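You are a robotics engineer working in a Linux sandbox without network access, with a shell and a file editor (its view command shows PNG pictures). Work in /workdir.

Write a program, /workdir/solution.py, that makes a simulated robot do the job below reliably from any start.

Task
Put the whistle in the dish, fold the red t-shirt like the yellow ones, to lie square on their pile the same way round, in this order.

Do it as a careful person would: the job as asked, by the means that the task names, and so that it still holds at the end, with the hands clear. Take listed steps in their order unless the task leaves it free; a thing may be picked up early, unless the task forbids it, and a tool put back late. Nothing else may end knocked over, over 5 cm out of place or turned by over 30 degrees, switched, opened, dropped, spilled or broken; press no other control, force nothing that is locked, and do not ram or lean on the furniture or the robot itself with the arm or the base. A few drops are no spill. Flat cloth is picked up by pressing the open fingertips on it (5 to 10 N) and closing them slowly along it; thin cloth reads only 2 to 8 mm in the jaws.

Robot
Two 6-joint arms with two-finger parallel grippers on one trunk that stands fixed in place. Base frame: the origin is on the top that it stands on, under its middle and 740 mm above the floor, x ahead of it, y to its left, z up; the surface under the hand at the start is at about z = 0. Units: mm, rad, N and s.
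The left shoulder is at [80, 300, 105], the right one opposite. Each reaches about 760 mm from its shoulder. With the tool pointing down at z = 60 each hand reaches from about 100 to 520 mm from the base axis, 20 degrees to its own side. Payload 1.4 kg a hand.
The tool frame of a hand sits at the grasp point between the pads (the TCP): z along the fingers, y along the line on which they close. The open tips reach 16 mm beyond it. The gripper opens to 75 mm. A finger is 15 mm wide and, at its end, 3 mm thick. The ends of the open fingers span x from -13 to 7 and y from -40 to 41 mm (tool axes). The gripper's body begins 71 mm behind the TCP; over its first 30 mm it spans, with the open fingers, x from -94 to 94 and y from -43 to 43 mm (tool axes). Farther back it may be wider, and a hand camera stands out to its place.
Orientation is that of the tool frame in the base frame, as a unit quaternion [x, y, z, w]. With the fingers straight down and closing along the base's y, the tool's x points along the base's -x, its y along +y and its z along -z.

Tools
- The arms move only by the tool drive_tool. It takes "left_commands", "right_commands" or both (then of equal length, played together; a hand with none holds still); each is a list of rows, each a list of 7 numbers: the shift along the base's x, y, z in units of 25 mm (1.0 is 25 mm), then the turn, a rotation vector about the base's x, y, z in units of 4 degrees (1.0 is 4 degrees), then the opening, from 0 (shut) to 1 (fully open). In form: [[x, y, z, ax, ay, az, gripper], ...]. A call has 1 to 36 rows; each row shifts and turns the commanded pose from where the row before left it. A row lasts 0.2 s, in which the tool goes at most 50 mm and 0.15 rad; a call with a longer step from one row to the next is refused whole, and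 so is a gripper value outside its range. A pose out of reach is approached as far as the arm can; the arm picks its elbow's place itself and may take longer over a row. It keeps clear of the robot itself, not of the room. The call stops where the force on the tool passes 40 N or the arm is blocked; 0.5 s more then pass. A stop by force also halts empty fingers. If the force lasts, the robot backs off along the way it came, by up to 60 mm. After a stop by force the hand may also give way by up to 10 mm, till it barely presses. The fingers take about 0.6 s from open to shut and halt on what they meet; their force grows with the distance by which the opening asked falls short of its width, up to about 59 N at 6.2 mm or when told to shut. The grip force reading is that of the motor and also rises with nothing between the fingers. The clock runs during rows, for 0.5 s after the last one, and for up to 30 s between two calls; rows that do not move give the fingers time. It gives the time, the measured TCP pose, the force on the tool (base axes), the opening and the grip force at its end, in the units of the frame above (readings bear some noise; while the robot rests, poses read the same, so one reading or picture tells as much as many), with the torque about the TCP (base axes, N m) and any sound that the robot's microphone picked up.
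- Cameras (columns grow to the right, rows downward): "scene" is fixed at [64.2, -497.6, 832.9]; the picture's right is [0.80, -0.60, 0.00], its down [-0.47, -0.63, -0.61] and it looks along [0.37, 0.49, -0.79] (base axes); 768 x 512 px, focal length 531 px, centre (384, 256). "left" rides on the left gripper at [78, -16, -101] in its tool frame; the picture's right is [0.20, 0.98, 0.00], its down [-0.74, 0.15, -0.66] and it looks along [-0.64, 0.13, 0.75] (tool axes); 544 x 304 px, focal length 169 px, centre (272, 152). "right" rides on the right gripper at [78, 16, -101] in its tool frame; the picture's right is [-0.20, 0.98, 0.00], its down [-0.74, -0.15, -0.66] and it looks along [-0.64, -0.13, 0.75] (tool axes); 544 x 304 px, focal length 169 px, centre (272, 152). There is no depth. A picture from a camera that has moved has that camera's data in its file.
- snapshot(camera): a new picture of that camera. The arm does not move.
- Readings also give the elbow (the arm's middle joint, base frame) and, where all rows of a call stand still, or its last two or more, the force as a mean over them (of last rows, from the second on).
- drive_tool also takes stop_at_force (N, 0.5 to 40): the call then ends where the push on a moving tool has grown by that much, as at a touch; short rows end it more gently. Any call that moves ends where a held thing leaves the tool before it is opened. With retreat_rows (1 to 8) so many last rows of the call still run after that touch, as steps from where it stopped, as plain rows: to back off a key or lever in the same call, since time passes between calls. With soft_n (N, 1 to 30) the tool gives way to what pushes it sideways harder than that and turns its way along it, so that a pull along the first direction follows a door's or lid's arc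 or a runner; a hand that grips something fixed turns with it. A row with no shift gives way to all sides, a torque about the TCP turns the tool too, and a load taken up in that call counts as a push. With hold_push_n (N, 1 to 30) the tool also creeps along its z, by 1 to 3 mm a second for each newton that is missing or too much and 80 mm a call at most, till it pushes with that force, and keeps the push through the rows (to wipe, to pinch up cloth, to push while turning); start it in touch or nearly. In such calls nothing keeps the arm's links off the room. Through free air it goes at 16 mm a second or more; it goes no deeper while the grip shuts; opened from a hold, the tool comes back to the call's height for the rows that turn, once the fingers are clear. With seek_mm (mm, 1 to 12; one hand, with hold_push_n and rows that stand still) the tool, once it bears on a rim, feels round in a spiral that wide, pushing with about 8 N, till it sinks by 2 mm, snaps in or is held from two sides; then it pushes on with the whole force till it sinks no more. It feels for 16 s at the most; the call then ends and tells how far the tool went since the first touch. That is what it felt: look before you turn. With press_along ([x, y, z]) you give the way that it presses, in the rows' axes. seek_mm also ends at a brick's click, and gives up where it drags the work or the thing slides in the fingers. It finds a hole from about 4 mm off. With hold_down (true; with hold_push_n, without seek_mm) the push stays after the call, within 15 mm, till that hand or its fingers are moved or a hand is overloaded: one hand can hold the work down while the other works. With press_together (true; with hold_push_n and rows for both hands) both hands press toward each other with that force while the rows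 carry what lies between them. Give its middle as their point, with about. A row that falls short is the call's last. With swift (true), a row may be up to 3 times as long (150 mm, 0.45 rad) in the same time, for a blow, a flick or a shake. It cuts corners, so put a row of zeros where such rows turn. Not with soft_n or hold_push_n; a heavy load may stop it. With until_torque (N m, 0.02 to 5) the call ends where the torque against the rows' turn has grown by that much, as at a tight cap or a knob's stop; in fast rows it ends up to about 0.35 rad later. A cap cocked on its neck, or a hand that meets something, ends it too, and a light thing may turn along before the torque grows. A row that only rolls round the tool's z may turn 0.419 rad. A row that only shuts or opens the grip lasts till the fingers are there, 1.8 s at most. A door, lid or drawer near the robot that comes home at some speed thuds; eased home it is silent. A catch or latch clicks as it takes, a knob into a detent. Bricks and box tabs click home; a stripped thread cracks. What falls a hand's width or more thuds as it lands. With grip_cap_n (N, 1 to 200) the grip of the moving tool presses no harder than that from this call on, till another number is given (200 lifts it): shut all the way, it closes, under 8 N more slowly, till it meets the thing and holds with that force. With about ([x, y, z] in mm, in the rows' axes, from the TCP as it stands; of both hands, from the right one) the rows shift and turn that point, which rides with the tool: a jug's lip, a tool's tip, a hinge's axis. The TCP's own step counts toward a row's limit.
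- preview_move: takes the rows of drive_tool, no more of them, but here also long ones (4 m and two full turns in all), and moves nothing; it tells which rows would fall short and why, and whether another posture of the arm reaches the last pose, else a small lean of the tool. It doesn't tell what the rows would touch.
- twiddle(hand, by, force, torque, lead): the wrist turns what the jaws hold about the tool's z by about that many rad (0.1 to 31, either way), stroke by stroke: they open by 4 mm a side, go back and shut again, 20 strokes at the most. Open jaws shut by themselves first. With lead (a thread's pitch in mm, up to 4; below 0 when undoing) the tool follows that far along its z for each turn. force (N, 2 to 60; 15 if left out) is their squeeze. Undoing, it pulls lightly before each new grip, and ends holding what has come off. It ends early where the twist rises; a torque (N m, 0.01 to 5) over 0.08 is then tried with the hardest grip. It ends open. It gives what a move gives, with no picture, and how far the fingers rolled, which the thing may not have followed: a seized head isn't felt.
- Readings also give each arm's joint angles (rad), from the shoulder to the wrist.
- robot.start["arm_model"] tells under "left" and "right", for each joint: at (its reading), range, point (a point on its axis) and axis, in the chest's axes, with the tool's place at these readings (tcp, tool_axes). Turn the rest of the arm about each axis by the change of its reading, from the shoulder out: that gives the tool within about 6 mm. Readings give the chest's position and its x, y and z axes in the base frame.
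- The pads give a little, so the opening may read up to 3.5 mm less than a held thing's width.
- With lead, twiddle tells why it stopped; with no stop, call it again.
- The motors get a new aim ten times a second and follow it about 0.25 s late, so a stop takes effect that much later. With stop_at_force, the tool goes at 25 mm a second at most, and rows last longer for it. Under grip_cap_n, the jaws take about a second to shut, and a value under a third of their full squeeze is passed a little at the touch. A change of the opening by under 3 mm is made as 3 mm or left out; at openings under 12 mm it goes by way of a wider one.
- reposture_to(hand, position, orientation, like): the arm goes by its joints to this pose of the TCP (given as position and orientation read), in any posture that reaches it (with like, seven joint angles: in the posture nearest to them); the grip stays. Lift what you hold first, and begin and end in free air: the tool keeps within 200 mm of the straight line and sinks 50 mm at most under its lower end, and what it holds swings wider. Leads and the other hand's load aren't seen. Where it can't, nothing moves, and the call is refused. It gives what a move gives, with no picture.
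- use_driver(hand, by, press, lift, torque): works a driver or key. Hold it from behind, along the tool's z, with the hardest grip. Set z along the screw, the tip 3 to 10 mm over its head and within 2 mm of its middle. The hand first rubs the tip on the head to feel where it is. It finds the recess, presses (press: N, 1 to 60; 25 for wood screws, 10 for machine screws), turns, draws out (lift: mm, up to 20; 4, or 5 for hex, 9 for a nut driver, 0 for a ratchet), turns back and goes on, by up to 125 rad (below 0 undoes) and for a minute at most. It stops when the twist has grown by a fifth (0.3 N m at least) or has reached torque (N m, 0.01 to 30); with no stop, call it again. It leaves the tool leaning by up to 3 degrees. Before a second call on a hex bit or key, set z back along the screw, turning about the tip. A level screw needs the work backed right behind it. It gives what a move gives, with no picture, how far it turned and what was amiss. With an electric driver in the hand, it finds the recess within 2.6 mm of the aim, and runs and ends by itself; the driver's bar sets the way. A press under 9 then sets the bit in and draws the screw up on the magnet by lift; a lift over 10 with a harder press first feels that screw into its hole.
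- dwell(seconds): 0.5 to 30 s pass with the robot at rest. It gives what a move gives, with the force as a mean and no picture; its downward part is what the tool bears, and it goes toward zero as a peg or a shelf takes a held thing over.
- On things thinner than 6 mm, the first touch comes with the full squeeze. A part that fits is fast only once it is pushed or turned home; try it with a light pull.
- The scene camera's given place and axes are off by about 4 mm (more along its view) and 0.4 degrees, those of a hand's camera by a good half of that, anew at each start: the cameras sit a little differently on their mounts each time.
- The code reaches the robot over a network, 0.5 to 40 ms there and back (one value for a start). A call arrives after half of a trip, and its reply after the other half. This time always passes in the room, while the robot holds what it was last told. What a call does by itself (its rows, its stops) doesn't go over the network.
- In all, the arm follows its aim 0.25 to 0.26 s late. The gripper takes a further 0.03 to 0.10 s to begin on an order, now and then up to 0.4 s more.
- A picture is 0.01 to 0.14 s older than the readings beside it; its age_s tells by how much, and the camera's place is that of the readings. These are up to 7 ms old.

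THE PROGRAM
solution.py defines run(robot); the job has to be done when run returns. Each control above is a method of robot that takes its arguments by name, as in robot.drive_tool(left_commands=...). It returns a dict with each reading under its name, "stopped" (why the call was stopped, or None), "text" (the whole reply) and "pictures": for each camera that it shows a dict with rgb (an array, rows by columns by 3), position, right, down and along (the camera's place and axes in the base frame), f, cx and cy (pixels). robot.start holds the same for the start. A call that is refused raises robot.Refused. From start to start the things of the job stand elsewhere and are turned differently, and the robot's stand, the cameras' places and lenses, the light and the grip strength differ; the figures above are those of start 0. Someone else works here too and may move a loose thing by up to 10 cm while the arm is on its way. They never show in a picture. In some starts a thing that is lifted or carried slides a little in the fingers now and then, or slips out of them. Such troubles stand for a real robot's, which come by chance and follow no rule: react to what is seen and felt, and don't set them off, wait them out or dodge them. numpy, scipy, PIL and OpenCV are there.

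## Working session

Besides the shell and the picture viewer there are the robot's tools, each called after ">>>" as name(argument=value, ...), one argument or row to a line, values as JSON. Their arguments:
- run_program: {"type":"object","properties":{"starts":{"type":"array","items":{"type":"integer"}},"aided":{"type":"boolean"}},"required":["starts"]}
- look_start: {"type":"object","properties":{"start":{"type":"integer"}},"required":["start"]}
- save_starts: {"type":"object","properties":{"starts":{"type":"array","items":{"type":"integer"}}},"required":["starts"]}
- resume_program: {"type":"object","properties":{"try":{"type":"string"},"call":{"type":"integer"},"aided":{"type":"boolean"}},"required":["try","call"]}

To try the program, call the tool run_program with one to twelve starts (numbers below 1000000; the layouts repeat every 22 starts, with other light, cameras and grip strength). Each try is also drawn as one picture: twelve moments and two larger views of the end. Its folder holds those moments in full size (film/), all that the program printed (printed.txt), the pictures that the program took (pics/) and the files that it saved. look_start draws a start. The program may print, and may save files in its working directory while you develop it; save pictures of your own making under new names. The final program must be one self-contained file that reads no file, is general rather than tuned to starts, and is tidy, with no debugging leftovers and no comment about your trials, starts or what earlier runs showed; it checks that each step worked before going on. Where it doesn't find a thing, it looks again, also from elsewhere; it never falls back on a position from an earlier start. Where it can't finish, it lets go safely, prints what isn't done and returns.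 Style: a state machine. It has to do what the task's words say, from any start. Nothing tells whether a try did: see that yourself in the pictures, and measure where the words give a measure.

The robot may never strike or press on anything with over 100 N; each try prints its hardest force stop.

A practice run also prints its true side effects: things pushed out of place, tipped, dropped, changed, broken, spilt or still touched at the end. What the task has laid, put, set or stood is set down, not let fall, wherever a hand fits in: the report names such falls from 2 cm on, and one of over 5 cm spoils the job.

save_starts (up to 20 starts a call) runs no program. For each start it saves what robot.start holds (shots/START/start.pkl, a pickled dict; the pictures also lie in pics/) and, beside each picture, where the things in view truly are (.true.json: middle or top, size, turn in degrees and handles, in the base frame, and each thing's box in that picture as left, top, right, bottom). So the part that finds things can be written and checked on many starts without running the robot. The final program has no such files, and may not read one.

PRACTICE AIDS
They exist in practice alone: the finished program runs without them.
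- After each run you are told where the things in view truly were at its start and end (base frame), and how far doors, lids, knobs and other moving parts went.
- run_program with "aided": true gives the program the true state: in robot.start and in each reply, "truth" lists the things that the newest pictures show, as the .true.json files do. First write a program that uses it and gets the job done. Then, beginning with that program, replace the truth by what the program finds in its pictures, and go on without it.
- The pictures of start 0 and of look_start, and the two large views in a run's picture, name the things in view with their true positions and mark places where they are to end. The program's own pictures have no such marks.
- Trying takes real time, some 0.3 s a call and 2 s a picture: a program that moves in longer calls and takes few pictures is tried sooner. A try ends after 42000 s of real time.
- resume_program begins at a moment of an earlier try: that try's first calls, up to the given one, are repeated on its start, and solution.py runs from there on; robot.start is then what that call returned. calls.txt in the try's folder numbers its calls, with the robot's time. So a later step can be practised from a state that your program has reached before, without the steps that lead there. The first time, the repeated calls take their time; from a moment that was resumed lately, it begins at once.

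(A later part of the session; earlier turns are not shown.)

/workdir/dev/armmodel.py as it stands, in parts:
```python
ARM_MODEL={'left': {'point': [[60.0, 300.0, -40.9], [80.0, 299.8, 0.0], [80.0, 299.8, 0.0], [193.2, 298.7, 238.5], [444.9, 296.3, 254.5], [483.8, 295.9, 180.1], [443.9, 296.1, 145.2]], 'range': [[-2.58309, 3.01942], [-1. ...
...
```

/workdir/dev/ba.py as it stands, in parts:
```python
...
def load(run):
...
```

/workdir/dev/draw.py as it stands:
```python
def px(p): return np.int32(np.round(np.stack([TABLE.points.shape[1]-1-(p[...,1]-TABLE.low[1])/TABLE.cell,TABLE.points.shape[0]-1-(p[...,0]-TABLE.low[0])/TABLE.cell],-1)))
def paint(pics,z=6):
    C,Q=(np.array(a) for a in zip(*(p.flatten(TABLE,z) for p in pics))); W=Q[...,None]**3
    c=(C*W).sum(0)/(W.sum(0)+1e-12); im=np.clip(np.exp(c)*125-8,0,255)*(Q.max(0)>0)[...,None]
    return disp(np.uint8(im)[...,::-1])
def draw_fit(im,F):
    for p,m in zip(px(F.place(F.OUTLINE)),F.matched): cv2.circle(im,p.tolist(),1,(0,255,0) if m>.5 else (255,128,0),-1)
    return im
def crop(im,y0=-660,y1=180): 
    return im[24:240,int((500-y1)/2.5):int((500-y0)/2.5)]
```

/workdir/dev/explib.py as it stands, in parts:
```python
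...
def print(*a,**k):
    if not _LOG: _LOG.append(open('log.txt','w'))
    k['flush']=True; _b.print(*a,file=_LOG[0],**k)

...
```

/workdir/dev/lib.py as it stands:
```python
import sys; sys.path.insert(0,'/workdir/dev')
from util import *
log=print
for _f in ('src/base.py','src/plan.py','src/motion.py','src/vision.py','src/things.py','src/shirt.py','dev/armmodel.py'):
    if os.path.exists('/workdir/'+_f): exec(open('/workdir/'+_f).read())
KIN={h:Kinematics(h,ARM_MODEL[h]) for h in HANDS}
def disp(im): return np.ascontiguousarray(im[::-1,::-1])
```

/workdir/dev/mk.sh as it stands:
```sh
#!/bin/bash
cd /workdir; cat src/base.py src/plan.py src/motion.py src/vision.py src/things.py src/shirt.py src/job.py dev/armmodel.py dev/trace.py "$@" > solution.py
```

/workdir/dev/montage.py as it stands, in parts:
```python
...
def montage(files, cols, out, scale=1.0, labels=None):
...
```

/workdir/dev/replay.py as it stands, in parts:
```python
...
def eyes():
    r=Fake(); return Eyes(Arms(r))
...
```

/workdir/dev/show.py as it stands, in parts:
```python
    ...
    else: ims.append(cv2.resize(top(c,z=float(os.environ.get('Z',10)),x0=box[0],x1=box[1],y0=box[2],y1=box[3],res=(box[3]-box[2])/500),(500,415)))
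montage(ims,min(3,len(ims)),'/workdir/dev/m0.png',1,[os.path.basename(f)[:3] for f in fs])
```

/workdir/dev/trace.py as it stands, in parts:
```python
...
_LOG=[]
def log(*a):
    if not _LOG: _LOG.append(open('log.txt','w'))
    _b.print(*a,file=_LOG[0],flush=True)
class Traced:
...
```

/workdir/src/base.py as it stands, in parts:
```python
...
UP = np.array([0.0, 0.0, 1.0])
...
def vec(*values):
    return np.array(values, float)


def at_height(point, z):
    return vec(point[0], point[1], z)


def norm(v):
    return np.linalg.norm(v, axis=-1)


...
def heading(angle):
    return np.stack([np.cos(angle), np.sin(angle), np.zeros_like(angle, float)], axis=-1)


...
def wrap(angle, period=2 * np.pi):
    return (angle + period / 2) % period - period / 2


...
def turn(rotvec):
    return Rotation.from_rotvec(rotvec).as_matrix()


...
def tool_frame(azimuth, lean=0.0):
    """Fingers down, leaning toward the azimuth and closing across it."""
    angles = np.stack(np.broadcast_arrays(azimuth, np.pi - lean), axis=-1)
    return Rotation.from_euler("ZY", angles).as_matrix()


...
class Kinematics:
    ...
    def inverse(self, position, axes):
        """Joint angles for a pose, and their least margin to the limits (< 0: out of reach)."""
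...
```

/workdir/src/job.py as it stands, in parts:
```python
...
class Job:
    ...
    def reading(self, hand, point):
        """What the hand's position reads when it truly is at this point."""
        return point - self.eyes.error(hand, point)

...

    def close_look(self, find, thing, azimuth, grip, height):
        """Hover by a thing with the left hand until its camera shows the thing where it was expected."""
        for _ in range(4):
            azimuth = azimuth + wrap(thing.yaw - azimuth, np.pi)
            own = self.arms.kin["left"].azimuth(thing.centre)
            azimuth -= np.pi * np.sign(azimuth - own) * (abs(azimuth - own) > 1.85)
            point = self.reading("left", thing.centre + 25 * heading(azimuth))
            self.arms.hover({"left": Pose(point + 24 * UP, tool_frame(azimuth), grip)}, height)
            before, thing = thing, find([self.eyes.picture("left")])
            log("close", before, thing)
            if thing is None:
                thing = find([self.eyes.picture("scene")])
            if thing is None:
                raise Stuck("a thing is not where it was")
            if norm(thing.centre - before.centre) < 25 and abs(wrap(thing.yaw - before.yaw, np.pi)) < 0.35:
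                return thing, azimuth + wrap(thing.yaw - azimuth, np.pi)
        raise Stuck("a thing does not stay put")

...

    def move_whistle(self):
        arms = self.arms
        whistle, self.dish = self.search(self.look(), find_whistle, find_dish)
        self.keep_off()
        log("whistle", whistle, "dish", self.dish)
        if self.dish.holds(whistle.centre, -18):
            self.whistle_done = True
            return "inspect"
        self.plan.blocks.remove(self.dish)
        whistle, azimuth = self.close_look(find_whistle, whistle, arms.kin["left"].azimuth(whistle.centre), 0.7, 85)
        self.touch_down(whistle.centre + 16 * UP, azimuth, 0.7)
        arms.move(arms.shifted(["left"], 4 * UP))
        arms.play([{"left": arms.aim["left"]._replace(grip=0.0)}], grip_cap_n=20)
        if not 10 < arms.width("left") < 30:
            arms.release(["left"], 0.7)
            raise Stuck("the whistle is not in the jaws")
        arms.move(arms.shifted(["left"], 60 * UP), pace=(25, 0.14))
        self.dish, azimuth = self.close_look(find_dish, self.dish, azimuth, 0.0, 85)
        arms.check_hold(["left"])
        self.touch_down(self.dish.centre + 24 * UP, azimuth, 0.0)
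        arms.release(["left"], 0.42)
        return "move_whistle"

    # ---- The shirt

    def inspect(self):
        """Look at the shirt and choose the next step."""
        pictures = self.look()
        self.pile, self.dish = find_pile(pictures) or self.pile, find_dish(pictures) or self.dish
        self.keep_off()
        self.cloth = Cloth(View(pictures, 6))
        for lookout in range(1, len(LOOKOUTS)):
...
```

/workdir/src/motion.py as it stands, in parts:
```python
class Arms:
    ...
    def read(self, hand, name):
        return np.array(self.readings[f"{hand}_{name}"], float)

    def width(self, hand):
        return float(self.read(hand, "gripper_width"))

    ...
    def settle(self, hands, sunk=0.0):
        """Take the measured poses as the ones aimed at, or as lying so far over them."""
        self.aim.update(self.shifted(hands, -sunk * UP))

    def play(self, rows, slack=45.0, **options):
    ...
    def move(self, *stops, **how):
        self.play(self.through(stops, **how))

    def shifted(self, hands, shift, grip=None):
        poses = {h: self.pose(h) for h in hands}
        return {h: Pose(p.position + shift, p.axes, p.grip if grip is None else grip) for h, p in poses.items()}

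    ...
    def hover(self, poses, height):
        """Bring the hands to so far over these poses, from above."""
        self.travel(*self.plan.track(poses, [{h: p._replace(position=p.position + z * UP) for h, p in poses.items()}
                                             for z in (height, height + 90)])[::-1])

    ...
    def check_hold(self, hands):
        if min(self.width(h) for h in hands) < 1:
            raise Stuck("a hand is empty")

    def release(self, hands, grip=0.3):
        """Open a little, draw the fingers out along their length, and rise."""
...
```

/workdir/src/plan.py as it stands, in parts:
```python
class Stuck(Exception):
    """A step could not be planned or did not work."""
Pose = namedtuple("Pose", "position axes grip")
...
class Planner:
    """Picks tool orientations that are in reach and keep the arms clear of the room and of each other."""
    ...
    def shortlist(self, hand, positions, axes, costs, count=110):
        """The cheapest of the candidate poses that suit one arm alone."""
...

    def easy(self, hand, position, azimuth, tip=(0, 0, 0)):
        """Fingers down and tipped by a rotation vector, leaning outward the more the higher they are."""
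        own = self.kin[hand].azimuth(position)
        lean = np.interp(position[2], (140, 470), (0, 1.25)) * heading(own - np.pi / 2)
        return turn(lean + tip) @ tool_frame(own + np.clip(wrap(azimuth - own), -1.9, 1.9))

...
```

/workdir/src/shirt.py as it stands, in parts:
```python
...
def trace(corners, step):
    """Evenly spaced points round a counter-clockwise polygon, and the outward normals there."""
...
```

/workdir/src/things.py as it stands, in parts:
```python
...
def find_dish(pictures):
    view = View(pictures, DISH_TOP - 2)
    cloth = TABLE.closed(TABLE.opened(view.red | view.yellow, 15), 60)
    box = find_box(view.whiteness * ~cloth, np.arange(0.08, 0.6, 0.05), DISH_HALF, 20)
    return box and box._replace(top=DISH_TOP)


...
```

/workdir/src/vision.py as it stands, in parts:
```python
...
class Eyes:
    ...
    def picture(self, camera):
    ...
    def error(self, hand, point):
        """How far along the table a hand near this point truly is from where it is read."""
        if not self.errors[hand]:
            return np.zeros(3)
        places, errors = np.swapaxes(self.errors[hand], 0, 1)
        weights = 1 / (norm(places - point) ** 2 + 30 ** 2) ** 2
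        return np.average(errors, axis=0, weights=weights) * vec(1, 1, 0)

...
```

```bash
cd /workdir; sed -i 's/        self.plan.blocks.remove(self.dish)\n//' src/job.py; python3 - <<'E'
s=open('/workdir/src/job.py').read()
s=s.replace("        self.plan.blocks.remove(self.dish)\n","")
open('/workdir/src/job.py','w').write(s)
s=open('/workdir/dev/trace.py').read()
s=s.replace("""    _b.print(*a,file=_LOG[0],flush=True)""","""    _b.print(*map(_fmt,a),file=_LOG[0],flush=True)
def _fmt(v):
    if isinstance(v,Block): return f"<{v.centre[0]:.0f},{v.centre[1]:.0f} {np.degrees(v.yaw):.0f}d {2*v.half[0]:.0f}x{2*v.half[1]:.0f}>"
    if isinstance(v,dict): return '{'+' '.join(f'{k}:{_fmt(x)}' for k,x in v.items())+'}'
    if isinstance(v,(list,tuple,np.ndarray)): return '['+','.join(_fmt(x) for x in v)+']'
    if isinstance(v,(float,np.floating)): return f'{v:.0f}' if abs(v)>=20 or v==round(v) else f'{v:.2f}'
    return str(v)""".replace("v==round(v)","np.isinf(v) or v==round(v)"))
open('/workdir/dev/trace.py','w').write(s)
E
dev/mk.sh; time python3 dev/mock.py 2>&1 | cut -c1-200; grep -v "^\[" /tmp/mock/log.txt | cut -c1-220; tail -1 /tmp/mock/log.txt
```

```text
MOCK unreachable left [498. 136.  51.] [-0.41  1.2   0.24  1.7   0.    0.57]
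MOCK unreachable left [498. 136.  44.] [-0.41  1.19  0.29  1.66  0.    0.57]
MOCK unreachable left [498. 136.  36.] [-0.41  1.13  0.45  1.57  0.    0.57]
MOCK unreachable left [498. 136.  45.] [-0.41  1.21  0.24  1.69  0.    0.57]
MOCK unreachable left [498. 136.  65.] [-0.41  1.18  0.24  1.72  0.    0.57]
MOCK unreachable left [498. 136.  85.] [-0.41  1.14  0.24  1.76  0.    0.57]
MOCK unreachable left [510. 165. 107.] [-0.32  0.99  0.41  1.59  0.04  0.48]
MOCK unreachable left [523. 263.  59.] [-0.1   1.19  0.24  1.71 -0.    0.22]
MOCK unreachable left [523. 263.  52.] [-0.1   1.2   0.24  1.7  -0.    0.22]
MOCK unreachable left [523. 263.  44.] [-0.1   1.22  0.24  1.68 -0.    0.22]
MOCK unreachable left [523. 263.  36.] [-0.1   1.23  0.24  1.67  0.    0.22]
MOCK unreachable left [523. 263.  29.] [-0.1   1.15  0.43  1.56  0.    0.22]
MOCK unreachable left [523. 262.  29.] [-0.1   1.15  0.43  1.56  0.    0.22]
MOCK unreachable left [523. 262.  29.] [-0.1   1.15  0.43  1.56  0.    0.22]
MOCK unreachable left [523. 262.  29.] [-0.1   1.15  0.43  1.56  0.    0.22]
MOCK unreachable left [523. 262.  29.] [-0.1   1.15  0.43  1.56  0.    0.22]
MOCK unreachable left [523. 262.  29.] [-0.1   1.15  0.43  1.56  0.    0.22]
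MOCK unreachable left [523. 262.  29.] [-0.1   1.15  0.43  1.56  0.    0.22]
Not done: the red t-shirt does not lie neatly folded on the pile.
STATE survey
pile <306,215 0d 205x172> front 590
STATE move_whistle
whistle <495,141 -52d 49x30> dish <512,269 -18d 103x71>
close <495,141 -52d 49x30> <487,142 -56d 57x28>
close <512,269 -18d 103x71> None
STATE move_whistle
whistle <506,265 0d 55x22> dish <512,269 -18d 103x71>
STATE inspect
LOOK 1 call 36 [] score 330 spill 0 area 32975 print 0/0 hidden 0.00 trust [1,1,1] 0.20
STATE drag_out
  aim right [2,-0,0] wrong 0 3663
STATE inspect
LOOK 2 call 48 [drag] score 832 spill 0 area 82881 print 0/0 hidden 0.00 trust [1,1,1] 0.20
option side up [[361,25],[350,-343]] 0.05
STATE lay
  aim left [-10,5,0] wrong 0 3962
  aim right [-1,2,0] wrong 0 3899
STATE inspect
LOOK 3 call 61 [side up] score 832 spill 12 area 82875 print 0/0 hidden 0.00 trust [1,1,1] 0.20
option hem up [[350,-343],[199,-334]] inf
option hem down [[199,-334],[350,-343]] inf
option side turned up [[350,-343],[361,25]] inf
STATE drag_out
  aim right [2,1,-0] wrong 0 4150
STATE inspect
LOOK 4 call 73 [drag] score 937 spill 6 area 95750 print 1262/69 hidden 0.00 trust [1,1,1] 0.20
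option side up [[286,-116],[181,-417]] 0.44
STATE lay
  aim left [-3,1,0] wrong 0 4374
  aim right [3,-3,-0] wrong 0 1838
STATE inspect
LOOK 5 call 87 [side up] score 1514 spill 0 area 126919 print 6800/44 hidden 0.00 trust [1,1,1] 0.20
option first side [[403,26],[385,-334]] 0.04
STATE lay
  aim left [0,-1,0] wrong 0.02 3425
  aim right [1,-0,0] wrong 0 4331
STATE inspect
LOOK 6 call 100 [first side] score 1205 spill 62 area 117250 print 0/0 hidden 0.00 trust [1,1,1] 0.20
STATE fold_second_side
page [[167,-334,0],[162,49,0]] [[480,-49,0],[404,-338,0]] {left:[214,-52,0] right:[288,-339,0]} 0.95
  aim left [-1,2,0] wrong 0 4164
  aim right [1,-2,0] wrong 0 3662
STATE inspect
LOOK 7 call 112 [second side] score 832 spill 12 area 82881 print 0/0 hidden 0.00 trust [1,1,1] 0.20
strip <274,-147 87d 439x219> 0.86
STATE stack
stack [[205,29,0],[368,22,0]] 393 1.12
  aim left [0,3,0] wrong 0 3860
  aim right [0,0,-0] wrong 0 4051
STATE inspect
LOOK 8 call 128 [stack] score 476 spill 212 area 46375 print 2869/4750 hidden 0.02 trust [1,1,1] 0.20
LOOK 8 call 128 [stack] score 476 spill 212 area 46375 print 2869/4750 hidden 0.02 trust [1,1,1] 0.20
real	0m19.300s
user	0m19.869s
sys	0m0.343s
```

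```bash
cd /workdir; python3 - <<'E'
s=open('/workdir/src/plan.py').read()
s=s.replace('''    def easy(self''','''    def astride(self, hand, point, yaw, like=None):
        """Tool axes that close across the yaw at a point: as upright as can be, or leaning like the given ones."""
        flip, lean, tilt = (a.ravel() for a in np.meshgrid((0, np.pi), np.radians(np.arange(-40, 41, 4)),
                                                           np.radians(np.arange(-28, 29, 4))))
        axes = turn(heading(yaw) * tilt[:, None]) @ tool_frame(yaw + flip, lean)
        costs = norm((axes[:, 2] - (-UP if like is None else like[2])) * vec(1, 3, 0))
        costs += 2.0 * (self.kin[hand].inverse(point + 40 * UP, axes)[1] < 0.05)
        return axes[self.shortlist(hand, point, axes, costs).index[0]]

    def easy(self''')
open('/workdir/src/plan.py','w').write(s)
s=open('/workdir/src/job.py').read()
a=s.index('    def close_look('); b=s.index('    def move_whistle(')
s=s[:a]+'''    def close_look(self, find, thing, grip, like=None):
        """Hover by a thing with the left hand until its camera shows the thing where it was expected."""
        for _ in range(4):
            point = self.reading("left", thing.centre) + 24 * UP
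            axes = self.plan.astride("left", point, thing.yaw, like)
            self.arms.hover({"left": Pose(point - 15 * axes[:, 0] * vec(1, 1, 0), axes, grip)}, 85)
            before, thing = thing, find([self.eyes.picture("left")])
            log("close", before, thing)
            thing = thing or find([self.eyes.picture("scene")])
            if thing is None:
                raise Stuck("a thing is not where it was")
            if norm(thing.centre - before.centre) < 25 and abs(wrap(thing.yaw - before.yaw, np.pi)) < 0.35:
                return thing
        raise Stuck("a thing does not stay put")

    def touch_down(self, thing, z, grip, like=None):
        """Lower the left hand over a thing to this height, and on until it touches."""
        point = thing.centre - self.eyes.error("left", self.arms.pose("left").position) + z * UP
        pose = Pose(point, self.plan.astride("left", point, thing.yaw, like), grip)
        self.arms.move({"left": pose._replace(position=point + 38 * UP)}, by_joints=True)
        self.arms.settle(["left"])
        self.arms.move({"left": pose._replace(position=point + 5 * UP)}, pace=(10, 0.14))
        self.arms.play([{"left": self.arms.aim["left"]}] * 6, hold_push_n=3, press_along=[0, 0, -1])
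        self.arms.settle(["left"], 6.0)

'''+s[b:]
a=s.index('        whistle, azimuth = self.close_look'); b=s.index('    # ---- The shirt')
s=s[:a]+'''        self.touch_down(self.close_look(find_whistle, whistle, 0.65), 16, 0.65)
        arms.move(arms.shifted(["left"], 3 * UP))
        arms.play([{"left": arms.aim["left"]._replace(grip=0.0)}], grip_cap_n=20)
        if not 10 < arms.width("left") < 30:
            arms.release(["left"], 0.65)
            raise Stuck("the whistle is not in the jaws")
        held = arms.pose("left")
        arms.move(arms.shifted(["left"], 35 * UP), pace=(20, 0.14))
        self.dish = self.close_look(find_dish, self.dish, 0.0, held.axes)
        arms.check_hold(["left"])
        self.touch_down(self.dish, held.position[2] + 4, 0.0, held.axes)
        arms.release(["left"], 0.42)
        return "move_whistle"

'''+s[b:]
open('/workdir/src/job.py','w').write(s)
E
dev/mk.sh; time python3 dev/mock.py 2>&1 | cut -c1-200; head -32 /tmp/mock/log.txt | cut -c1-120; cat > /tmp/t6.py <<'E'
exec(open('/workdir/dev/lib.py').read())
P=Planner(ARM_MODEL)
for i in range(22):
    T=json.load(open(f'/workdir/shots/{i}/pics/000_scene.true.json'))['things']; d={t['name']:t for t in T if 'centre' in t}
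    w,e=d['whistle'],d['dish']
    A=P.astride('left',at_height(w['centre'],20),np.radians(w['yaw'])); B=P.astride('left',at_height(e['centre'],24),np.radians(e['yaw']),A)
    print(i,np.degrees(np.arcsin(A[2,:2])).round(),np.degrees(np.arcsin(B[2,:2])).round(),end=' | ')
E
python3 /tmp/t6.py
```

```text
Not done: the red t-shirt does not lie neatly folded on the pile.
STATE survey
[1] snap 1 scene {own_corners:[[405,-331,36],[426,-384,1],[391,-445,1],[363,-290,15]] neck:[341,-391,2] lies_open:0.20 t
[2] w0 t2.7 | l [388, 201, 466] F[0, 0, -1] w22.5 g0 | r [254, -554, 369] F[0, 0, 0] w22.5 g0  
[3] snap 2 scene {own_corners:[[405,-331,36],[426,-384,1],[391,-445,1],[363,-290,15]] neck:[341,-391,2] lies_open:0.20 t
[4] snap 3 left 
[5] snap 4 right 
[6] w1 t3.8 | l [284, 107, 431] F[0, 0, -1] w22.5 g0 | r [373, -354, 404] F[0, 0, 0] w22.5 g0  
[7] snap 5 scene {own_corners:[[405,-331,36],[426,-384,1],[391,-445,1],[363,-290,15]] neck:[341,-391,2] lies_open:0.20 t
[8] snap 6 left 
[9] snap 7 right 
pile <306,215 0d 205x172> front 590
STATE move_whistle
[10] w2 t4.9 | l [388, 201, 466] F[0, 0, -1] w22.5 g0 | r [254, -554, 369] F[0, 0, 0] w22.5 g0  
[11] snap 8 scene {own_corners:[[405,-331,36],[426,-384,1],[391,-445,1],[363,-290,15]] neck:[341,-391,2] lies_open:0.20 
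[12] snap 9 left 
[13] snap 10 right 
whistle <495,141 -52d 49x30> dish <512,269 -18d 103x71>
[14] w3 t7.6 | l [504, 128, 109] F[0, 0, -1] w48.75 g0  
[15] snap 11 left 
close <495,141 -52d 49x30> <488,143 -49d 54x25>
[16] w3 t8.5 | l [499, 138, 54] F[0, 0, -1] w48.75 g0  
[17] w3 t9.8 | l [499, 138, 21] F[0, 0, -1] w48.75 g0  
[18] w3 t11.5 | l [499, 138, 21] F[0, 0, -1] w48.75 g0  
[19] w3 t12.2 | l [499, 138, 24] F[0, 0, -1] w48.75 g0  
[20] w3 t12.9 | l [499, 138, 24] F[0, 0, -1] w17 g15  
[21] w3 t13.8 | l [499, 138, 59] F[0, 0, -1] w17 g15  
[22] w3 t15.3 | l [536, 259, 109] F[0, 0, -1] w17 g15  
[23] snap 12 left 
close <512,269 -18d 103x71> <500,277 -16d 83x67>
[24] w4 t16.2 | l [511, 270, 66] F[0, 0, -1] w17 g15  
[25] w4 t17.5 | l [511, 270, 33] F[0, 0, -1] w17 g15  
[26] w4 t19.2 | l [511, 270, 33] F[0, 0, -1] w17 g15  
0 [-0. -0.] [-4.  0.] | 1 [-8.  0.] [-8.  0.] | 2 [-0.  0.] [-0.  0.] | 3 [-0.  0.] [-0.  0.] | 4 [-4.  0.] [-4.  0.] | 5 [4. 0.] [4. 0.] | 6 [-0.  0.] [-0.  0.] | 7 [-0.  0.] [-0. -0.] | 8 [-0.  0.] [-0.  0.] | 9 [-0.  0.] [-0.  0.] | 10 [-24.   4.] [-24.   4.] | 11 [-0.  0.] [-0.  0.] | 12 [-16.   0.] [-16.  -0.] | 13 [-0.  0.] [-0.  0.] | 14 [-0. -0.] [-4. -0.] | 15 [-8.  0.] [-8. -0.] | 16 [-0.  0.] [-0.  0.] | 17 [-0.  4.] [-0.  4.] | 18 [-12.   0.] [-12.   0.] | 19 [-0.  0.] [-0.  0.] | 20 [-12.   0.] [-12.   0.] | 21 [-0.  0.] [-4. -0.] | 
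real	0m19.508s
user	0m20.020s
sys	0m0.363s
```

```bash
cd /workdir; sed -i 's/DISH_HALF, 20)/DISH_HALF, 11)/' src/things.py; dev/mk.sh; python3 -c "import ast;ast.parse(open('solution.py').read())"
```

```text
(no output)
```

>>> run_program(
  starts=[44,46,47,48,52,53,54,55,57,62,64,65],
  aided=true,
)

```text
start 44: the program ran to its end; ended at 103 s after 180 calls; force stops 0; side effects: none; picture: runs/038_start44/film.png
truly, at the start (base frame, mm): whistle middle [472.0, 152.0, 11.0], turned 66.0 degrees; dish top [505.0, 248.0, 4.0], turned -170.0 degrees; red t-shirt middle [394.0, -366.0, 28.0], its own corners (two of the hem, then the upper outer ends) [[420.0, -312.0, 36.0], [419.0, -369.0, 1.0], [364.0, -412.0, 1.0], [396.0, -258.0, 15.0]], the middle of its top edge [337.0, -343.0, 2.0], 20% lying open; folded yellow t-shirt middle [282.0, 242.0, 39.0], turned 86.0 degrees; folded yellow t-shirt middle [279.0, 248.0, 18.0], turned 86.0 degrees; dish middle [505.0, 248.0, 9.0], turned -170.0 degrees; laundry board middle [281.0, 244.0, 4.0], turned 86.0 degrees
truly, at the end (base frame, mm): whistle middle [484.0, 256.0, 15.0], turned 2.0 degrees; dish top [504.0, 250.0, 4.0], turned -171.0 degrees; red t-shirt middle [394.0, -366.0, 28.0], its own corners (two of the hem, then the upper outer ends) [[420.0, -312.0, 36.0], [419.0, -369.0, 1.0], [364.0, -412.0, 1.0], [396.0, -258.0, 15.0]], the middle of its top edge [337.0, -343.0, 2.0], 20% lying open
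Not done: the red t-shirt does not lie neatly folded on the pile.

start 46: the program ran to its end; ended at 315 s after 206 calls; force stops 0; side effects: none; picture: runs/038_start46/film.png
truly, at the start (base frame, mm): whistle middle [513.0, 158.0, 11.0], turned 81.0 degrees; dish top [521.0, 288.0, 4.0], turned 81.0 degrees; red t-shirt middle [371.0, -285.0, 28.0], its own corners (two of the hem, then the upper outer ends) [[361.0, -226.0, 36.0], [393.0, -272.0, 1.0], [374.0, -339.0, 1.0], [310.0, -196.0, 15.0]], the middle of its top edge [312.0, -300.0, 2.0], 20% lying open; folded yellow t-shirt middle [292.0, 261.0, 39.0], turned 83.0 degrees; folded yellow t-shirt middle [290.0, 271.0, 18.0], turned 82.0 degrees; laundry board middle [291.0, 263.0, 4.0], turned 82.0 degrees; dish middle [521.0, 288.0, 9.0], turned 81.0 degrees
truly, at the end (base frame, mm): whistle middle [520.0, 292.0, 13.0], turned 66.0 degrees; dish top [520.0, 288.0, 4.0], turned 81.0 degrees; red t-shirt middle [261.0, -167.0, 10.0], its own corners (two of the hem, then the upper outer ends) [[148.0, -361.0, 11.0], [322.0, -296.0, 18.0], [489.0, -87.0, 7.0], [158.0, -95.0, 1.0]], the middle of its top edge [260.0, -19.0, 3.0], 64% lying open; folded yellow t-shirt middle [292.0, 261.0, 39.0], turned 83.0 degrees
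Not done: the red t-shirt does not lie neatly folded on the pile.

start 47: the program ran to its end; ended at 289 s after 190 calls; force stops 0; side effects: none; picture: runs/038_start47/film.png
truly, at the start (base frame, mm): whistle middle [435.0, 11.0, 11.0], turned 66.0 degrees; dish top [466.0, 142.0, 4.0], turned 92.0 degrees; red t-shirt middle [318.0, -468.0, 28.0], its own corners (two of the hem, then the upper outer ends) [[312.0, -408.0, 36.0], [341.0, -457.0, 1.0], [317.0, -523.0, 1.0], [263.0, -375.0, 15.0]], the middle of its top edge [258.0, -478.0, 2.0], 20% lying open; dish middle [466.0, 142.0, 9.0], turned 92.0 degrees; folded yellow t-shirt middle [262.0, 121.0, 39.0], turned 92.0 degrees; folded yellow t-shirt middle [256.0, 123.0, 18.0], turned 91.0 degrees; laundry board middle [261.0, 123.0, 4.0], turned 92.0 degrees
truly, at the end (base frame, mm): whistle middle [467.0, 138.0, 15.0], turned 94.0 degrees; dish top [465.0, 141.0, 4.0], turned 92.0 degrees; red t-shirt middle [270.0, -218.0, 8.0], its own corners (two of the hem, then the upper outer ends) [[365.0, -429.0, 2.0], [194.0, -434.0, 5.0], [227.0, -185.0, 15.0], [403.0, -179.0, 5.0]], the middle of its top edge [264.0, -49.0, 6.0], 74% lying open
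Not done: the red t-shirt does not lie neatly folded on the pile.

start 48: the program ran to its end; ended at 277 s after 192 calls; force stops 0; side effects: none; picture: runs/038_start48/film.png
truly, at the start (base frame, mm): whistle middle [488.0, 130.0, 11.0], turned 105.0 degrees; dish top [506.0, 265.0, 4.0], turned -18.0 degrees; red t-shirt middle [401.0, -391.0, 28.0], its own corners (two of the hem, then the upper outer ends) [[405.0, -331.0, 36.0], [426.0, -384.0, 1.0], [391.0, -445.0, 1.0], [363.0, -290.0, 15.0]], the middle of its top edge [341.0, -391.0, 2.0], 20% lying open; dish middle [506.0, 265.0, 9.0], turned -18.0 degrees; folded yellow t-shirt middle [289.0, 207.0, 39.0], turned 91.0 degrees; folded yellow t-shirt middle [285.0, 209.0, 18.0], turned 90.0 degrees; laundry board middle [288.0, 208.0, 4.0], turned 91.0 degrees
truly, at the end (base frame, mm): whistle middle [503.0, 267.0, 15.0], turned 159.0 degrees; dish top [506.0, 265.0, 4.0], turned -18.0 degrees; red t-shirt middle [218.0, -198.0, 7.0], its own corners (two of the hem, then the upper outer ends) [[151.0, -464.0, 13.0], [331.0, -302.0, 1.0], [200.0, 5.0, 1.0], [403.0, -263.0, 9.0]], the middle of its top edge [275.0, -37.0, 2.0], 58% lying open; folded yellow t-shirt middle [289.0, 207.0, 39.0], turned 91.0 degrees; folded yellow t-shirt middle [285.0, 209.0, 18.0], turned 90.0 degrees
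Not done: the red t-shirt does not lie neatly folded on the pile.

start 52: the program ran to its end; ended at 72 s after 161 calls; force stops 0; side effects: none; picture: runs/038_start52/film.png
truly, at the start (base frame, mm): whistle middle [510.0, 130.0, 11.0], turned 76.0 degrees; dish top [491.0, 267.0, 4.0], turned -97.0 degrees; red t-shirt middle [363.0, -368.0, 28.0], its own corners (two of the hem, then the upper outer ends) [[357.0, -308.0, 36.0], [386.0, -357.0, 1.0], [361.0, -422.0, 1.0], [309.0, -275.0, 15.0]], the middle of its top edge [303.0, -378.0, 2.0], 20% lying open; dish middle [491.0, 267.0, 9.0], turned -97.0 degrees; folded yellow t-shirt middle [282.0, 194.0, 39.0], turned 79.0 degrees; folded yellow t-shirt middle [280.0, 204.0, 18.0], turned 79.0 degrees; laundry board middle [281.0, 196.0, 4.0], turned 79.0 degrees
truly, at the end (base frame, mm): whistle middle [510.0, 130.0, 11.0], turned 76.0 degrees; dish top [491.0, 267.0, 4.0], turned -97.0 degrees; red t-shirt middle [363.0, -368.0, 28.0], its own corners (two of the hem, then the upper outer ends) [[357.0, -308.0, 36.0], [386.0, -357.0, 1.0], [361.0, -422.0, 1.0], [309.0, -275.0, 15.0]], the middle of its top edge [303.0, -378.0, 2.0], 20% lying open; folded yellow t-shirt middle [282.0, 194.0, 39.0], turned 79.0 degrees
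Not done: the whistle is not in the dish.
Not done: the red t-shirt does not lie neatly folded on the pile.

start 53: the program ran to its end; ended at 373 s after 237 calls; force stops 0; side effects: none; picture: runs/038_start53/film.png
truly, at the start (base frame, mm): whistle middle [445.0, 59.0, 11.0], turned 94.0 degrees; dish top [462.0, 223.0, 4.0], turned 87.0 degrees; red t-shirt middle [304.0, -411.0, 28.0], its own corners (two of the hem, then the upper outer ends) [[321.0, -353.0, 36.0], [330.0, -409.0, 1.0], [283.0, -461.0, 1.0], [288.0, -304.0, 15.0]], the middle of its top edge [245.0, -398.0, 2.0], 20% lying open; dish middle [462.0, 223.0, 9.0], turned 87.0 degrees; folded yellow t-shirt middle [255.0, 109.0, 39.0], turned 84.0 degrees; folded yellow t-shirt middle [253.0, 117.0, 18.0], turned 83.0 degrees; laundry board middle [254.0, 111.0, 4.0], turned 83.0 degrees
truly, at the end (base frame, mm): whistle middle [457.0, 227.0, 15.0], turned -94.0 degrees; dish top [462.0, 223.0, 4.0], turned 87.0 degrees; red t-shirt middle [270.0, -258.0, 9.0], its own corners (two of the hem, then the upper outer ends) [[196.0, -419.0, 4.0], [339.0, -438.0, 2.0], [449.0, -231.0, 1.0], [195.0, -139.0, 5.0]], the middle of its top edge [263.0, -82.0, 2.0], 71% lying open
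Not done: the red t-shirt does not lie neatly folded on the pile.

start 54: the program ran to its end; ended at 265 s after 173 calls; force stops 0; side effects: none; picture: runs/038_start54/film.png
truly, at the start (base frame, mm): whistle middle [526.0, 52.0, 11.0], turned 97.0 degrees; dish top [504.0, 218.0, 4.0], turned -99.0 degrees; red t-shirt middle [339.0, -436.0, 28.0], its own corners (two of the hem, then the upper outer ends) [[346.0, -376.0, 36.0], [364.0, -431.0, 1.0], [326.0, -489.0, 1.0], [306.0, -333.0, 15.0]], the middle of its top edge [278.0, -433.0, 2.0], 20% lying open; dish middle [504.0, 218.0, 9.0], turned -99.0 degrees; folded yellow t-shirt middle [281.0, 125.0, 39.0], turned 100.0 degrees; folded yellow t-shirt middle [276.0, 122.0, 18.0], turned 99.0 degrees; laundry board middle [279.0, 126.0, 4.0], turned 99.0 degrees
truly, at the end (base frame, mm): whistle middle [502.0, 222.0, 15.0], turned 84.0 degrees; dish top [504.0, 218.0, 4.0], turned -99.0 degrees; red t-shirt middle [276.0, -246.0, 7.0], its own corners (two of the hem, then the upper outer ends) [[384.0, -467.0, 2.0], [160.0, -455.0, 6.0], [273.0, -122.0, 12.0], [456.0, -138.0, 3.0]], the middle of its top edge [229.0, -75.0, 2.0], 73% lying open
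truly, parts that move: bedside lamp switch slides from 0 (shut) to 2 (open) mm: -0 at the start, -0 to -0 on the way, -0 at the end
Not done: the red t-shirt does not lie neatly folded on the pile.

start 55: the program ran to its end; ended at 93 s after 175 calls; force stops 0; side effects: none; picture: runs/038_start55/film.png
truly, at the start (base frame, mm): whistle middle [512.0, 131.0, 11.0], turned 83.0 degrees; dish top [513.0, 259.0, 4.0], turned 98.0 degrees; red t-shirt middle [372.0, -365.0, 28.0], its own corners (two of the hem, then the upper outer ends) [[392.0, -308.0, 36.0], [398.0, -365.0, 1.0], [348.0, -414.0, 1.0], [363.0, -258.0, 15.0]], the middle of its top edge [314.0, -349.0, 2.0], 20% lying open; folded yellow t-shirt middle [304.0, 216.0, 39.0], turned 101.0 degrees; folded yellow t-shirt middle [299.0, 213.0, 18.0], turned 100.0 degrees; dish middle [513.0, 259.0, 9.0], turned 98.0 degrees; laundry board middle [303.0, 218.0, 4.0], turned 100.0 degrees
truly, at the end (base frame, mm): whistle middle [516.0, 254.0, 15.0], turned 95.0 degrees; dish top [513.0, 259.0, 4.0], turned 98.0 degrees; red t-shirt middle [372.0, -365.0, 28.0], its own corners (two of the hem, then the upper outer ends) [[392.0, -308.0, 36.0], [398.0, -365.0, 1.0], [348.0, -414.0, 1.0], [363.0, -258.0, 15.0]], the middle of its top edge [314.0, -349.0, 2.0], 20% lying open; folded yellow t-shirt middle [304.0, 216.0, 39.0], turned 101.0 degrees; folded yellow t-shirt middle [299.0, 213.0, 18.0], turned 100.0 degrees
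Not done: the whistle is not in the dish.
Not done: the red t-shirt does not lie neatly folded on the pile.

start 57: the program ran to its end; ended at 334 s after 230 calls; force stops 0; side effects: none; picture: runs/038_start57/film.png
truly, at the start (base frame, mm): whistle middle [522.0, 154.0, 11.0], turned 64.0 degrees; dish top [533.0, 294.0, 4.0], turned 86.0 degrees; red t-shirt middle [383.0, -329.0, 28.0], its own corners (two of the hem, then the upper outer ends) [[389.0, -269.0, 36.0], [408.0, -323.0, 1.0], [371.0, -382.0, 1.0], [349.0, -227.0, 15.0]], the middle of its top edge [322.0, -327.0, 2.0], 20% lying open; folded yellow t-shirt middle [309.0, 186.0, 39.0], turned 95.0 degrees; folded yellow t-shirt middle [303.0, 185.0, 18.0], turned 94.0 degrees; dish middle [533.0, 294.0, 9.0], turned 86.0 degrees; laundry board middle [308.0, 187.0, 4.0], turned 95.0 degrees
truly, at the end (base frame, mm): whistle middle [534.0, 288.0, 15.0], turned -93.0 degrees; dish top [533.0, 294.0, 4.0], turned 86.0 degrees; red t-shirt middle [274.0, -175.0, 6.0], its own corners (two of the hem, then the upper outer ends) [[145.0, -405.0, 15.0], [417.0, -381.0, 9.0], [464.0, -67.0, 1.0], [254.0, -59.0, 7.0]], the middle of its top edge [227.0, 21.0, 3.0], 79% lying open; folded yellow t-shirt middle [309.0, 186.0, 39.0], turned 95.0 degrees; folded yellow t-shirt middle [303.0, 185.0, 18.0], turned 94.0 degrees
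truly, parts that move: bedside lamp switch slides from 0 (shut) to 2 (open) mm: -0 at the start, -0 to -0 on the way, -0 at the end
Not done: the red t-shirt does not lie neatly folded on the pile.

start 62: the program ran to its end; ended at 300 s after 213 calls; force stops 0; side effects: none; picture: runs/038_start62/film.png
truly, at the start (base frame, mm): whistle middle [518.0, 153.0, 11.0], turned 118.0 degrees; dish top [495.0, 270.0, 4.0], turned -95.0 degrees; red t-shirt middle [360.0, -314.0, 28.0], its own corners (two of the hem, then the upper outer ends) [[355.0, -254.0, 36.0], [383.0, -303.0, 1.0], [358.0, -369.0, 1.0], [307.0, -220.0, 15.0]], the middle of its top edge [300.0, -323.0, 2.0], 20% lying open; folded yellow t-shirt middle [302.0, 257.0, 39.0], turned 91.0 degrees; folded yellow t-shirt middle [299.0, 261.0, 18.0], turned 90.0 degrees; dish middle [495.0, 270.0, 9.0], turned -95.0 degrees; laundry board middle [301.0, 259.0, 4.0], turned 90.0 degrees
truly, at the end (base frame, mm): whistle middle [502.0, 267.0, 15.0], turned 89.0 degrees; dish top [495.0, 270.0, 4.0], turned -95.0 degrees; red t-shirt middle [342.0, -176.0, 15.0], its own corners (two of the hem, then the upper outer ends) [[413.0, -278.0, 11.0], [465.0, -332.0, 11.0], [277.0, -93.0, 1.0], [431.0, -152.0, 9.0]], the middle of its top edge [307.0, -68.0, 38.0], 42% lying open; folded yellow t-shirt middle [302.0, 257.0, 39.0], turned 91.0 degrees
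Not done: the red t-shirt does not lie neatly folded on the pile.

start 64: the program ran to its end; ended at 306 s after 193 calls; force stops 0; side effects: none; picture: runs/038_start64/film.png
truly, at the start (base frame, mm): whistle middle [525.0, 163.0, 11.0], turned 112.0 degrees; dish top [531.0, 320.0, 4.0], turned 90.0 degrees; red t-shirt middle [366.0, -228.0, 28.0], its own corners (two of the hem, then the upper outer ends) [[368.0, -168.0, 36.0], [391.0, -220.0, 1.0], [358.0, -282.0, 1.0], [324.0, -129.0, 15.0]], the middle of its top edge [306.0, -230.0, 2.0], 20% lying open; folded yellow t-shirt middle [309.0, 268.0, 39.0], turned 88.0 degrees; folded yellow t-shirt middle [306.0, 273.0, 18.0], turned 88.0 degrees; laundry board middle [308.0, 269.0, 4.0], turned 88.0 degrees; dish middle [531.0, 320.0, 9.0], turned 90.0 degrees
truly, at the end (base frame, mm): whistle middle [532.0, 328.0, 15.0], turned -89.0 degrees; dish top [531.0, 320.0, 4.0], turned 90.0 degrees; red t-shirt middle [363.0, -247.0, 14.0], its own corners (two of the hem, then the upper outer ends) [[232.0, -232.0, 2.0], [325.0, 10.0, 12.0], [349.0, -207.0, 1.0], [481.0, -436.0, 12.0]], the middle of its top edge [339.0, -386.0, 5.0], 46% lying open; folded yellow t-shirt middle [309.0, 268.0, 39.0], turned 88.0 degrees
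Not done: the red t-shirt does not lie neatly folded on the pile.

start 65: the program ran to its end; ended at 239 s after 152 calls; force stops 0; side effects: none; picture: runs/038_start65/film.png
truly, at the start (base frame, mm): whistle middle [483.0, 165.0, 11.0], turned 97.0 degrees; dish top [510.0, 302.0, 4.0], turned 168.0 degrees; red t-shirt middle [359.0, -272.0, 28.0], its own corners (two of the hem, then the upper outer ends) [[376.0, -214.0, 36.0], [385.0, -271.0, 1.0], [338.0, -322.0, 1.0], [343.0, -165.0, 15.0]], the middle of its top edge [300.0, -259.0, 2.0], 20% lying open; folded yellow t-shirt middle [292.0, 282.0, 39.0], turned 92.0 degrees; folded yellow t-shirt middle [286.0, 284.0, 18.0], turned 91.0 degrees; laundry board middle [291.0, 284.0, 4.0], turned 92.0 degrees; dish middle [510.0, 302.0, 9.0], turned 168.0 degrees
truly, at the end (base frame, mm): whistle middle [514.0, 302.0, 15.0], turned 166.0 degrees; dish top [510.0, 302.0, 4.0], turned 168.0 degrees; red t-shirt middle [260.0, -193.0, 6.0], its own corners (two of the hem, then the upper outer ends) [[483.0, -336.0, 4.0], [467.0, -36.0, 4.0], [134.0, 43.0, 13.0], [149.0, -433.0, 13.0]], the middle of its top edge [187.0, -197.0, 2.0], 82% lying open; folded yellow t-shirt middle [292.0, 282.0, 39.0], turned 92.0 degrees; folded yellow t-shirt middle [286.0, 284.0, 18.0], turned 91.0 degrees; laundry board middle [291.0, 284.0, 4.0], turned 92.0 degrees; dish middle [510.0, 302.0, 9.0], turned 168.0 degrees
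truly, parts that move: bedside lamp switch slides from 0 (shut) to 2 (open) mm: -0 at the start, -0 to -0 on the way, -0 at the end
Not done: the red t-shirt does not lie neatly folded on the pile.
```

```bash
cd /workdir; cat > dev/looks.py <<'E'
"""looks.py RUN [starts...]: one row of looks per start"""
exec(open('/workdir/dev/lib.py').read()); exec(open('/workdir/dev/draw.py').read())
run=sys.argv[1]; dirs=[d for d in sorted(glob.glob(f'/workdir/runs/{run}_start*')) if len(sys.argv)<3 or d.split('start')[-1] in sys.argv[2:]]
first=int(os.environ.get('FROM',1)); cols=int(os.environ.get('COLS',5)); ims=[]; lab=[]; sc=float(os.environ.get('SC',1))
Y0,Y1=eval(os.environ.get('YS','-620,120'))
for d in dirs:
    fs=sorted(glob.glob(d+'/look_*.pkl')); fs=fs[first-1:] if first>0 else fs[first:]
    prev=None
    for f in fs:
        L=pickle.load(open(f,'rb'))
        if prev==L['history'] and not os.environ.get('ALL'): continue
        prev=L['history']
        im=disp(L['im'][...,::-1])
        if not os.environ.get('NOFIT'):
            for p,m in zip(px(L['outline'])[::2],L['matched'][::2]): cv2.circle(im,p.tolist(),1,(0,255,0) if m>.5 else (255,128,0),-1)
        for t in L['truth'] or []:
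            if t['name']=='red t-shirt':
                for k,p in enumerate(t['own_corners']+[t['neck']]): cv2.putText(im,'HHSSN'[k],(px(np.array(p))+(-3,3)).tolist(),0,.35,(255,255,255),1)
        im=crop(im,Y0,Y1)[8:]
        im=cv2.resize(im,None,fx=sc,fy=sc,interpolation=cv2.INTER_CUBIC)
        cv2.putText(im,f"{d.split('start')[-1]}.{int(f[-6:-4])} {(L['history'] or [''])[-1]} {L['score']:.0f}",(3,13),0,.45,(0,255,255),1); ims.append(im)
montage(ims,cols,'/workdir/dev/m0.png')
E
cat > dev/brief.sh <<'E'
#!/bin/bash
for d in /workdir/runs/$1_start${2:-*}; do echo "== ${d##*start} $(grep -o ' w[0-9]* t' $d/log.txt | tail -1)"; grep -E "${P:-TROUBLE|LOOK}" $d/log.txt | cut -c1-${W:-110} | uniq -c | sed 's/^ *//' | head -${N:-40}; done
E
chmod +x dev/brief.sh; P="TROUBLE|whistle <|close" N=7 dev/brief.sh 038; FROM=2 python3 dev/looks.py 038 46 47 48
```

```text
== 44  w185 t
1 whistle <669,-510 -90d 52x20> dish <519,258 9d 102x72>
1 TROUBLE a place is out of reach
1 whistle <668,-511 -90d 55x22> dish <519,258 9d 102x72>
1 TROUBLE a place is out of reach
1 whistle <669,-510 -90d 52x20> dish <519,258 9d 102x72>
1 TROUBLE a place is out of reach
1 whistle <668,-510 -90d 52x22> dish <519,258 9d 102x72>
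== 46  w1225 t
1 whistle <521,161 83d 51x22> dish <527,291 82d 102x72>
1 close <521,161 83d 51x22> <516,159 79d 55x22>
1 close <527,291 82d 102x72> None
1 TROUBLE a thing is not where it was
1 TROUBLE in let_go stopped in row 17 (left hand): the held thing left the tool; the commanded pose is now the m
1 whistle <337,-76 45d 54x20> dish <527,291 82d 102x72>
1 close <337,-76 45d 54x20> <336,-78 43d 56x24>
== 47  w1530 t
1 whistle <433,5 73d 54x21> dish <463,138 -87d 102x73>
1 close <433,5 73d 54x21> <432,6 67d 55x21>
1 close <463,138 -87d 102x73> <465,137 -87d 97x72>
1 whistle <465,131 -90d 55x18> dish <462,137 -86d 104x73>
3 TROUBLE a hand is empty
== 48  w1259 t
1 whistle <483,136 -81d 55x21> dish <503,272 -18d 102x71>
1 close <483,136 -81d 55x21> <485,135 -76d 53x23>
1 close <503,272 -18d 102x71> <496,273 -17d 86x70>
1 whistle <500,270 -39d 52x29> dish <504,272 -18d 103x72>
1 TROUBLE stopped in row 2 (left hand): the arm was blocked (arm near the other arm); the commanded pose is now 
2 TROUBLE a hand fell short of its goal
1 TROUBLE stopped in row 3 (left hand): the arm was blocked (arm near the other arm); the commanded pose is now 
== 52  w147 t
1 whistle <665,-514 -90d 55x28> dish <489,260 84d 101x71>
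1 TROUBLE a place is out of reach
1 whistle <665,-514 -90d 55x27> dish <490,260 84d 101x71>
1 TROUBLE a place is out of reach
1 whistle <665,-514 -90d 55x27> dish <489,260 84d 101x71>
1 TROUBLE a place is out of reach
1 whistle <665,-514 -90d 55x28> dish <490,260 84d 101x71>
== 53  w1599 t
1 whistle <442,55 -84d 53x23> dish <460,221 87d 102x76>
1 close <442,55 -84d 53x23> <441,56 -90d 50x20>
1 close <460,221 87d 102x76> <447,216 87d 101x69>
1 whistle <451,225 85d 54x29> dish <459,221 -90d 100x75>
6 TROUBLE a hand is empty
== 54  w1314 t
1 whistle <530,73 -85d 53x20> dish <510,245 82d 103x73>
1 close <530,73 -85d 53x20> <384,114 -90d 60x20>
1 close <384,114 -90d 60x20> <530,76 -90d 50x38>
1 close <530,76 -90d 50x38> <529,70 -82d 54x22>
1 close <510,245 82d 103x73> <506,240 81d 92x72>
1 whistle <508,251 -90d 55x18> dish <510,245 82d 105x74>
1 TROUBLE a hand is empty
== 55  w177 t
1 whistle <667,-511 -90d 55x22> dish <515,258 -82d 102x73>
1 TROUBLE a place is out of reach
1 whistle <514,130 -90d 52x20> dish <515,258 -82d 102x73>
1 close <514,130 -90d 52x20> <513,130 84d 54x21>
1 close <515,258 -82d 102x73> <516,258 -81d 98x72>
1 whistle <668,-511 -90d 50x22> dish <515,258 -82d 104x73>
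1 TROUBLE a place is out of reach
== 57  w1591 t
1 whistle <524,144 72d 53x22> dish <534,285 87d 102x72>
1 close <524,144 72d 53x22> <523,146 63d 52x23>
1 close <534,285 87d 102x72> <539,281 -90d 105x75>
1 whistle <535,276 -90d 55x22> dish <534,285 88d 103x73>
4 TROUBLE a hand fell short of its goal
3 TROUBLE a hand is empty
== 62  w1469 t
1 whistle <511,152 -90d 52x25> dish <495,272 85d 102x72>
1 close <511,152 -90d 52x25> <520,146 -63d 55x23>
1 close <520,146 -63d 55x23> <661,135 -17d 42x17>
1 close <661,135 -17d 42x17> None
1 close <518,152 -63d 58x34> <519,155 -63d 53x25>
1 close <495,272 85d 102x72> None
1 whistle <500,264 79d 52x21> dish <495,272 86d 103x73>
== 64  w1247 t
1 whistle <522,164 -68d 47x27> dish <530,318 -90d 102x72>
1 close <522,164 -68d 47x27> <521,163 -67d 50x24>
1 close <530,318 -90d 102x72> <530,319 -90d 100x68>
1 whistle <529,326 -90d 55x25> dish <530,318 -90d 102x72>
1 TROUBLE a hand is empty
3 TROUBLE a hand fell short of its goal
1 TROUBLE a hand is empty
== 65  w657 t
1 whistle <476,161 -84d 50x28> dish <504,296 -11d 105x75>
1 close <476,161 -84d 50x28> <474,159 -90d 55x25>
1 close <504,296 -11d 105x75> <505,295 -13d 101x71>
1 whistle <506,296 0d 55x25> dish <505,297 -11d 105x78>
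1 TROUBLE a hand fell short of its goal
1 TROUBLE a hand is empty
1 TROUBLE in let_go a hand fell short of its goal
```

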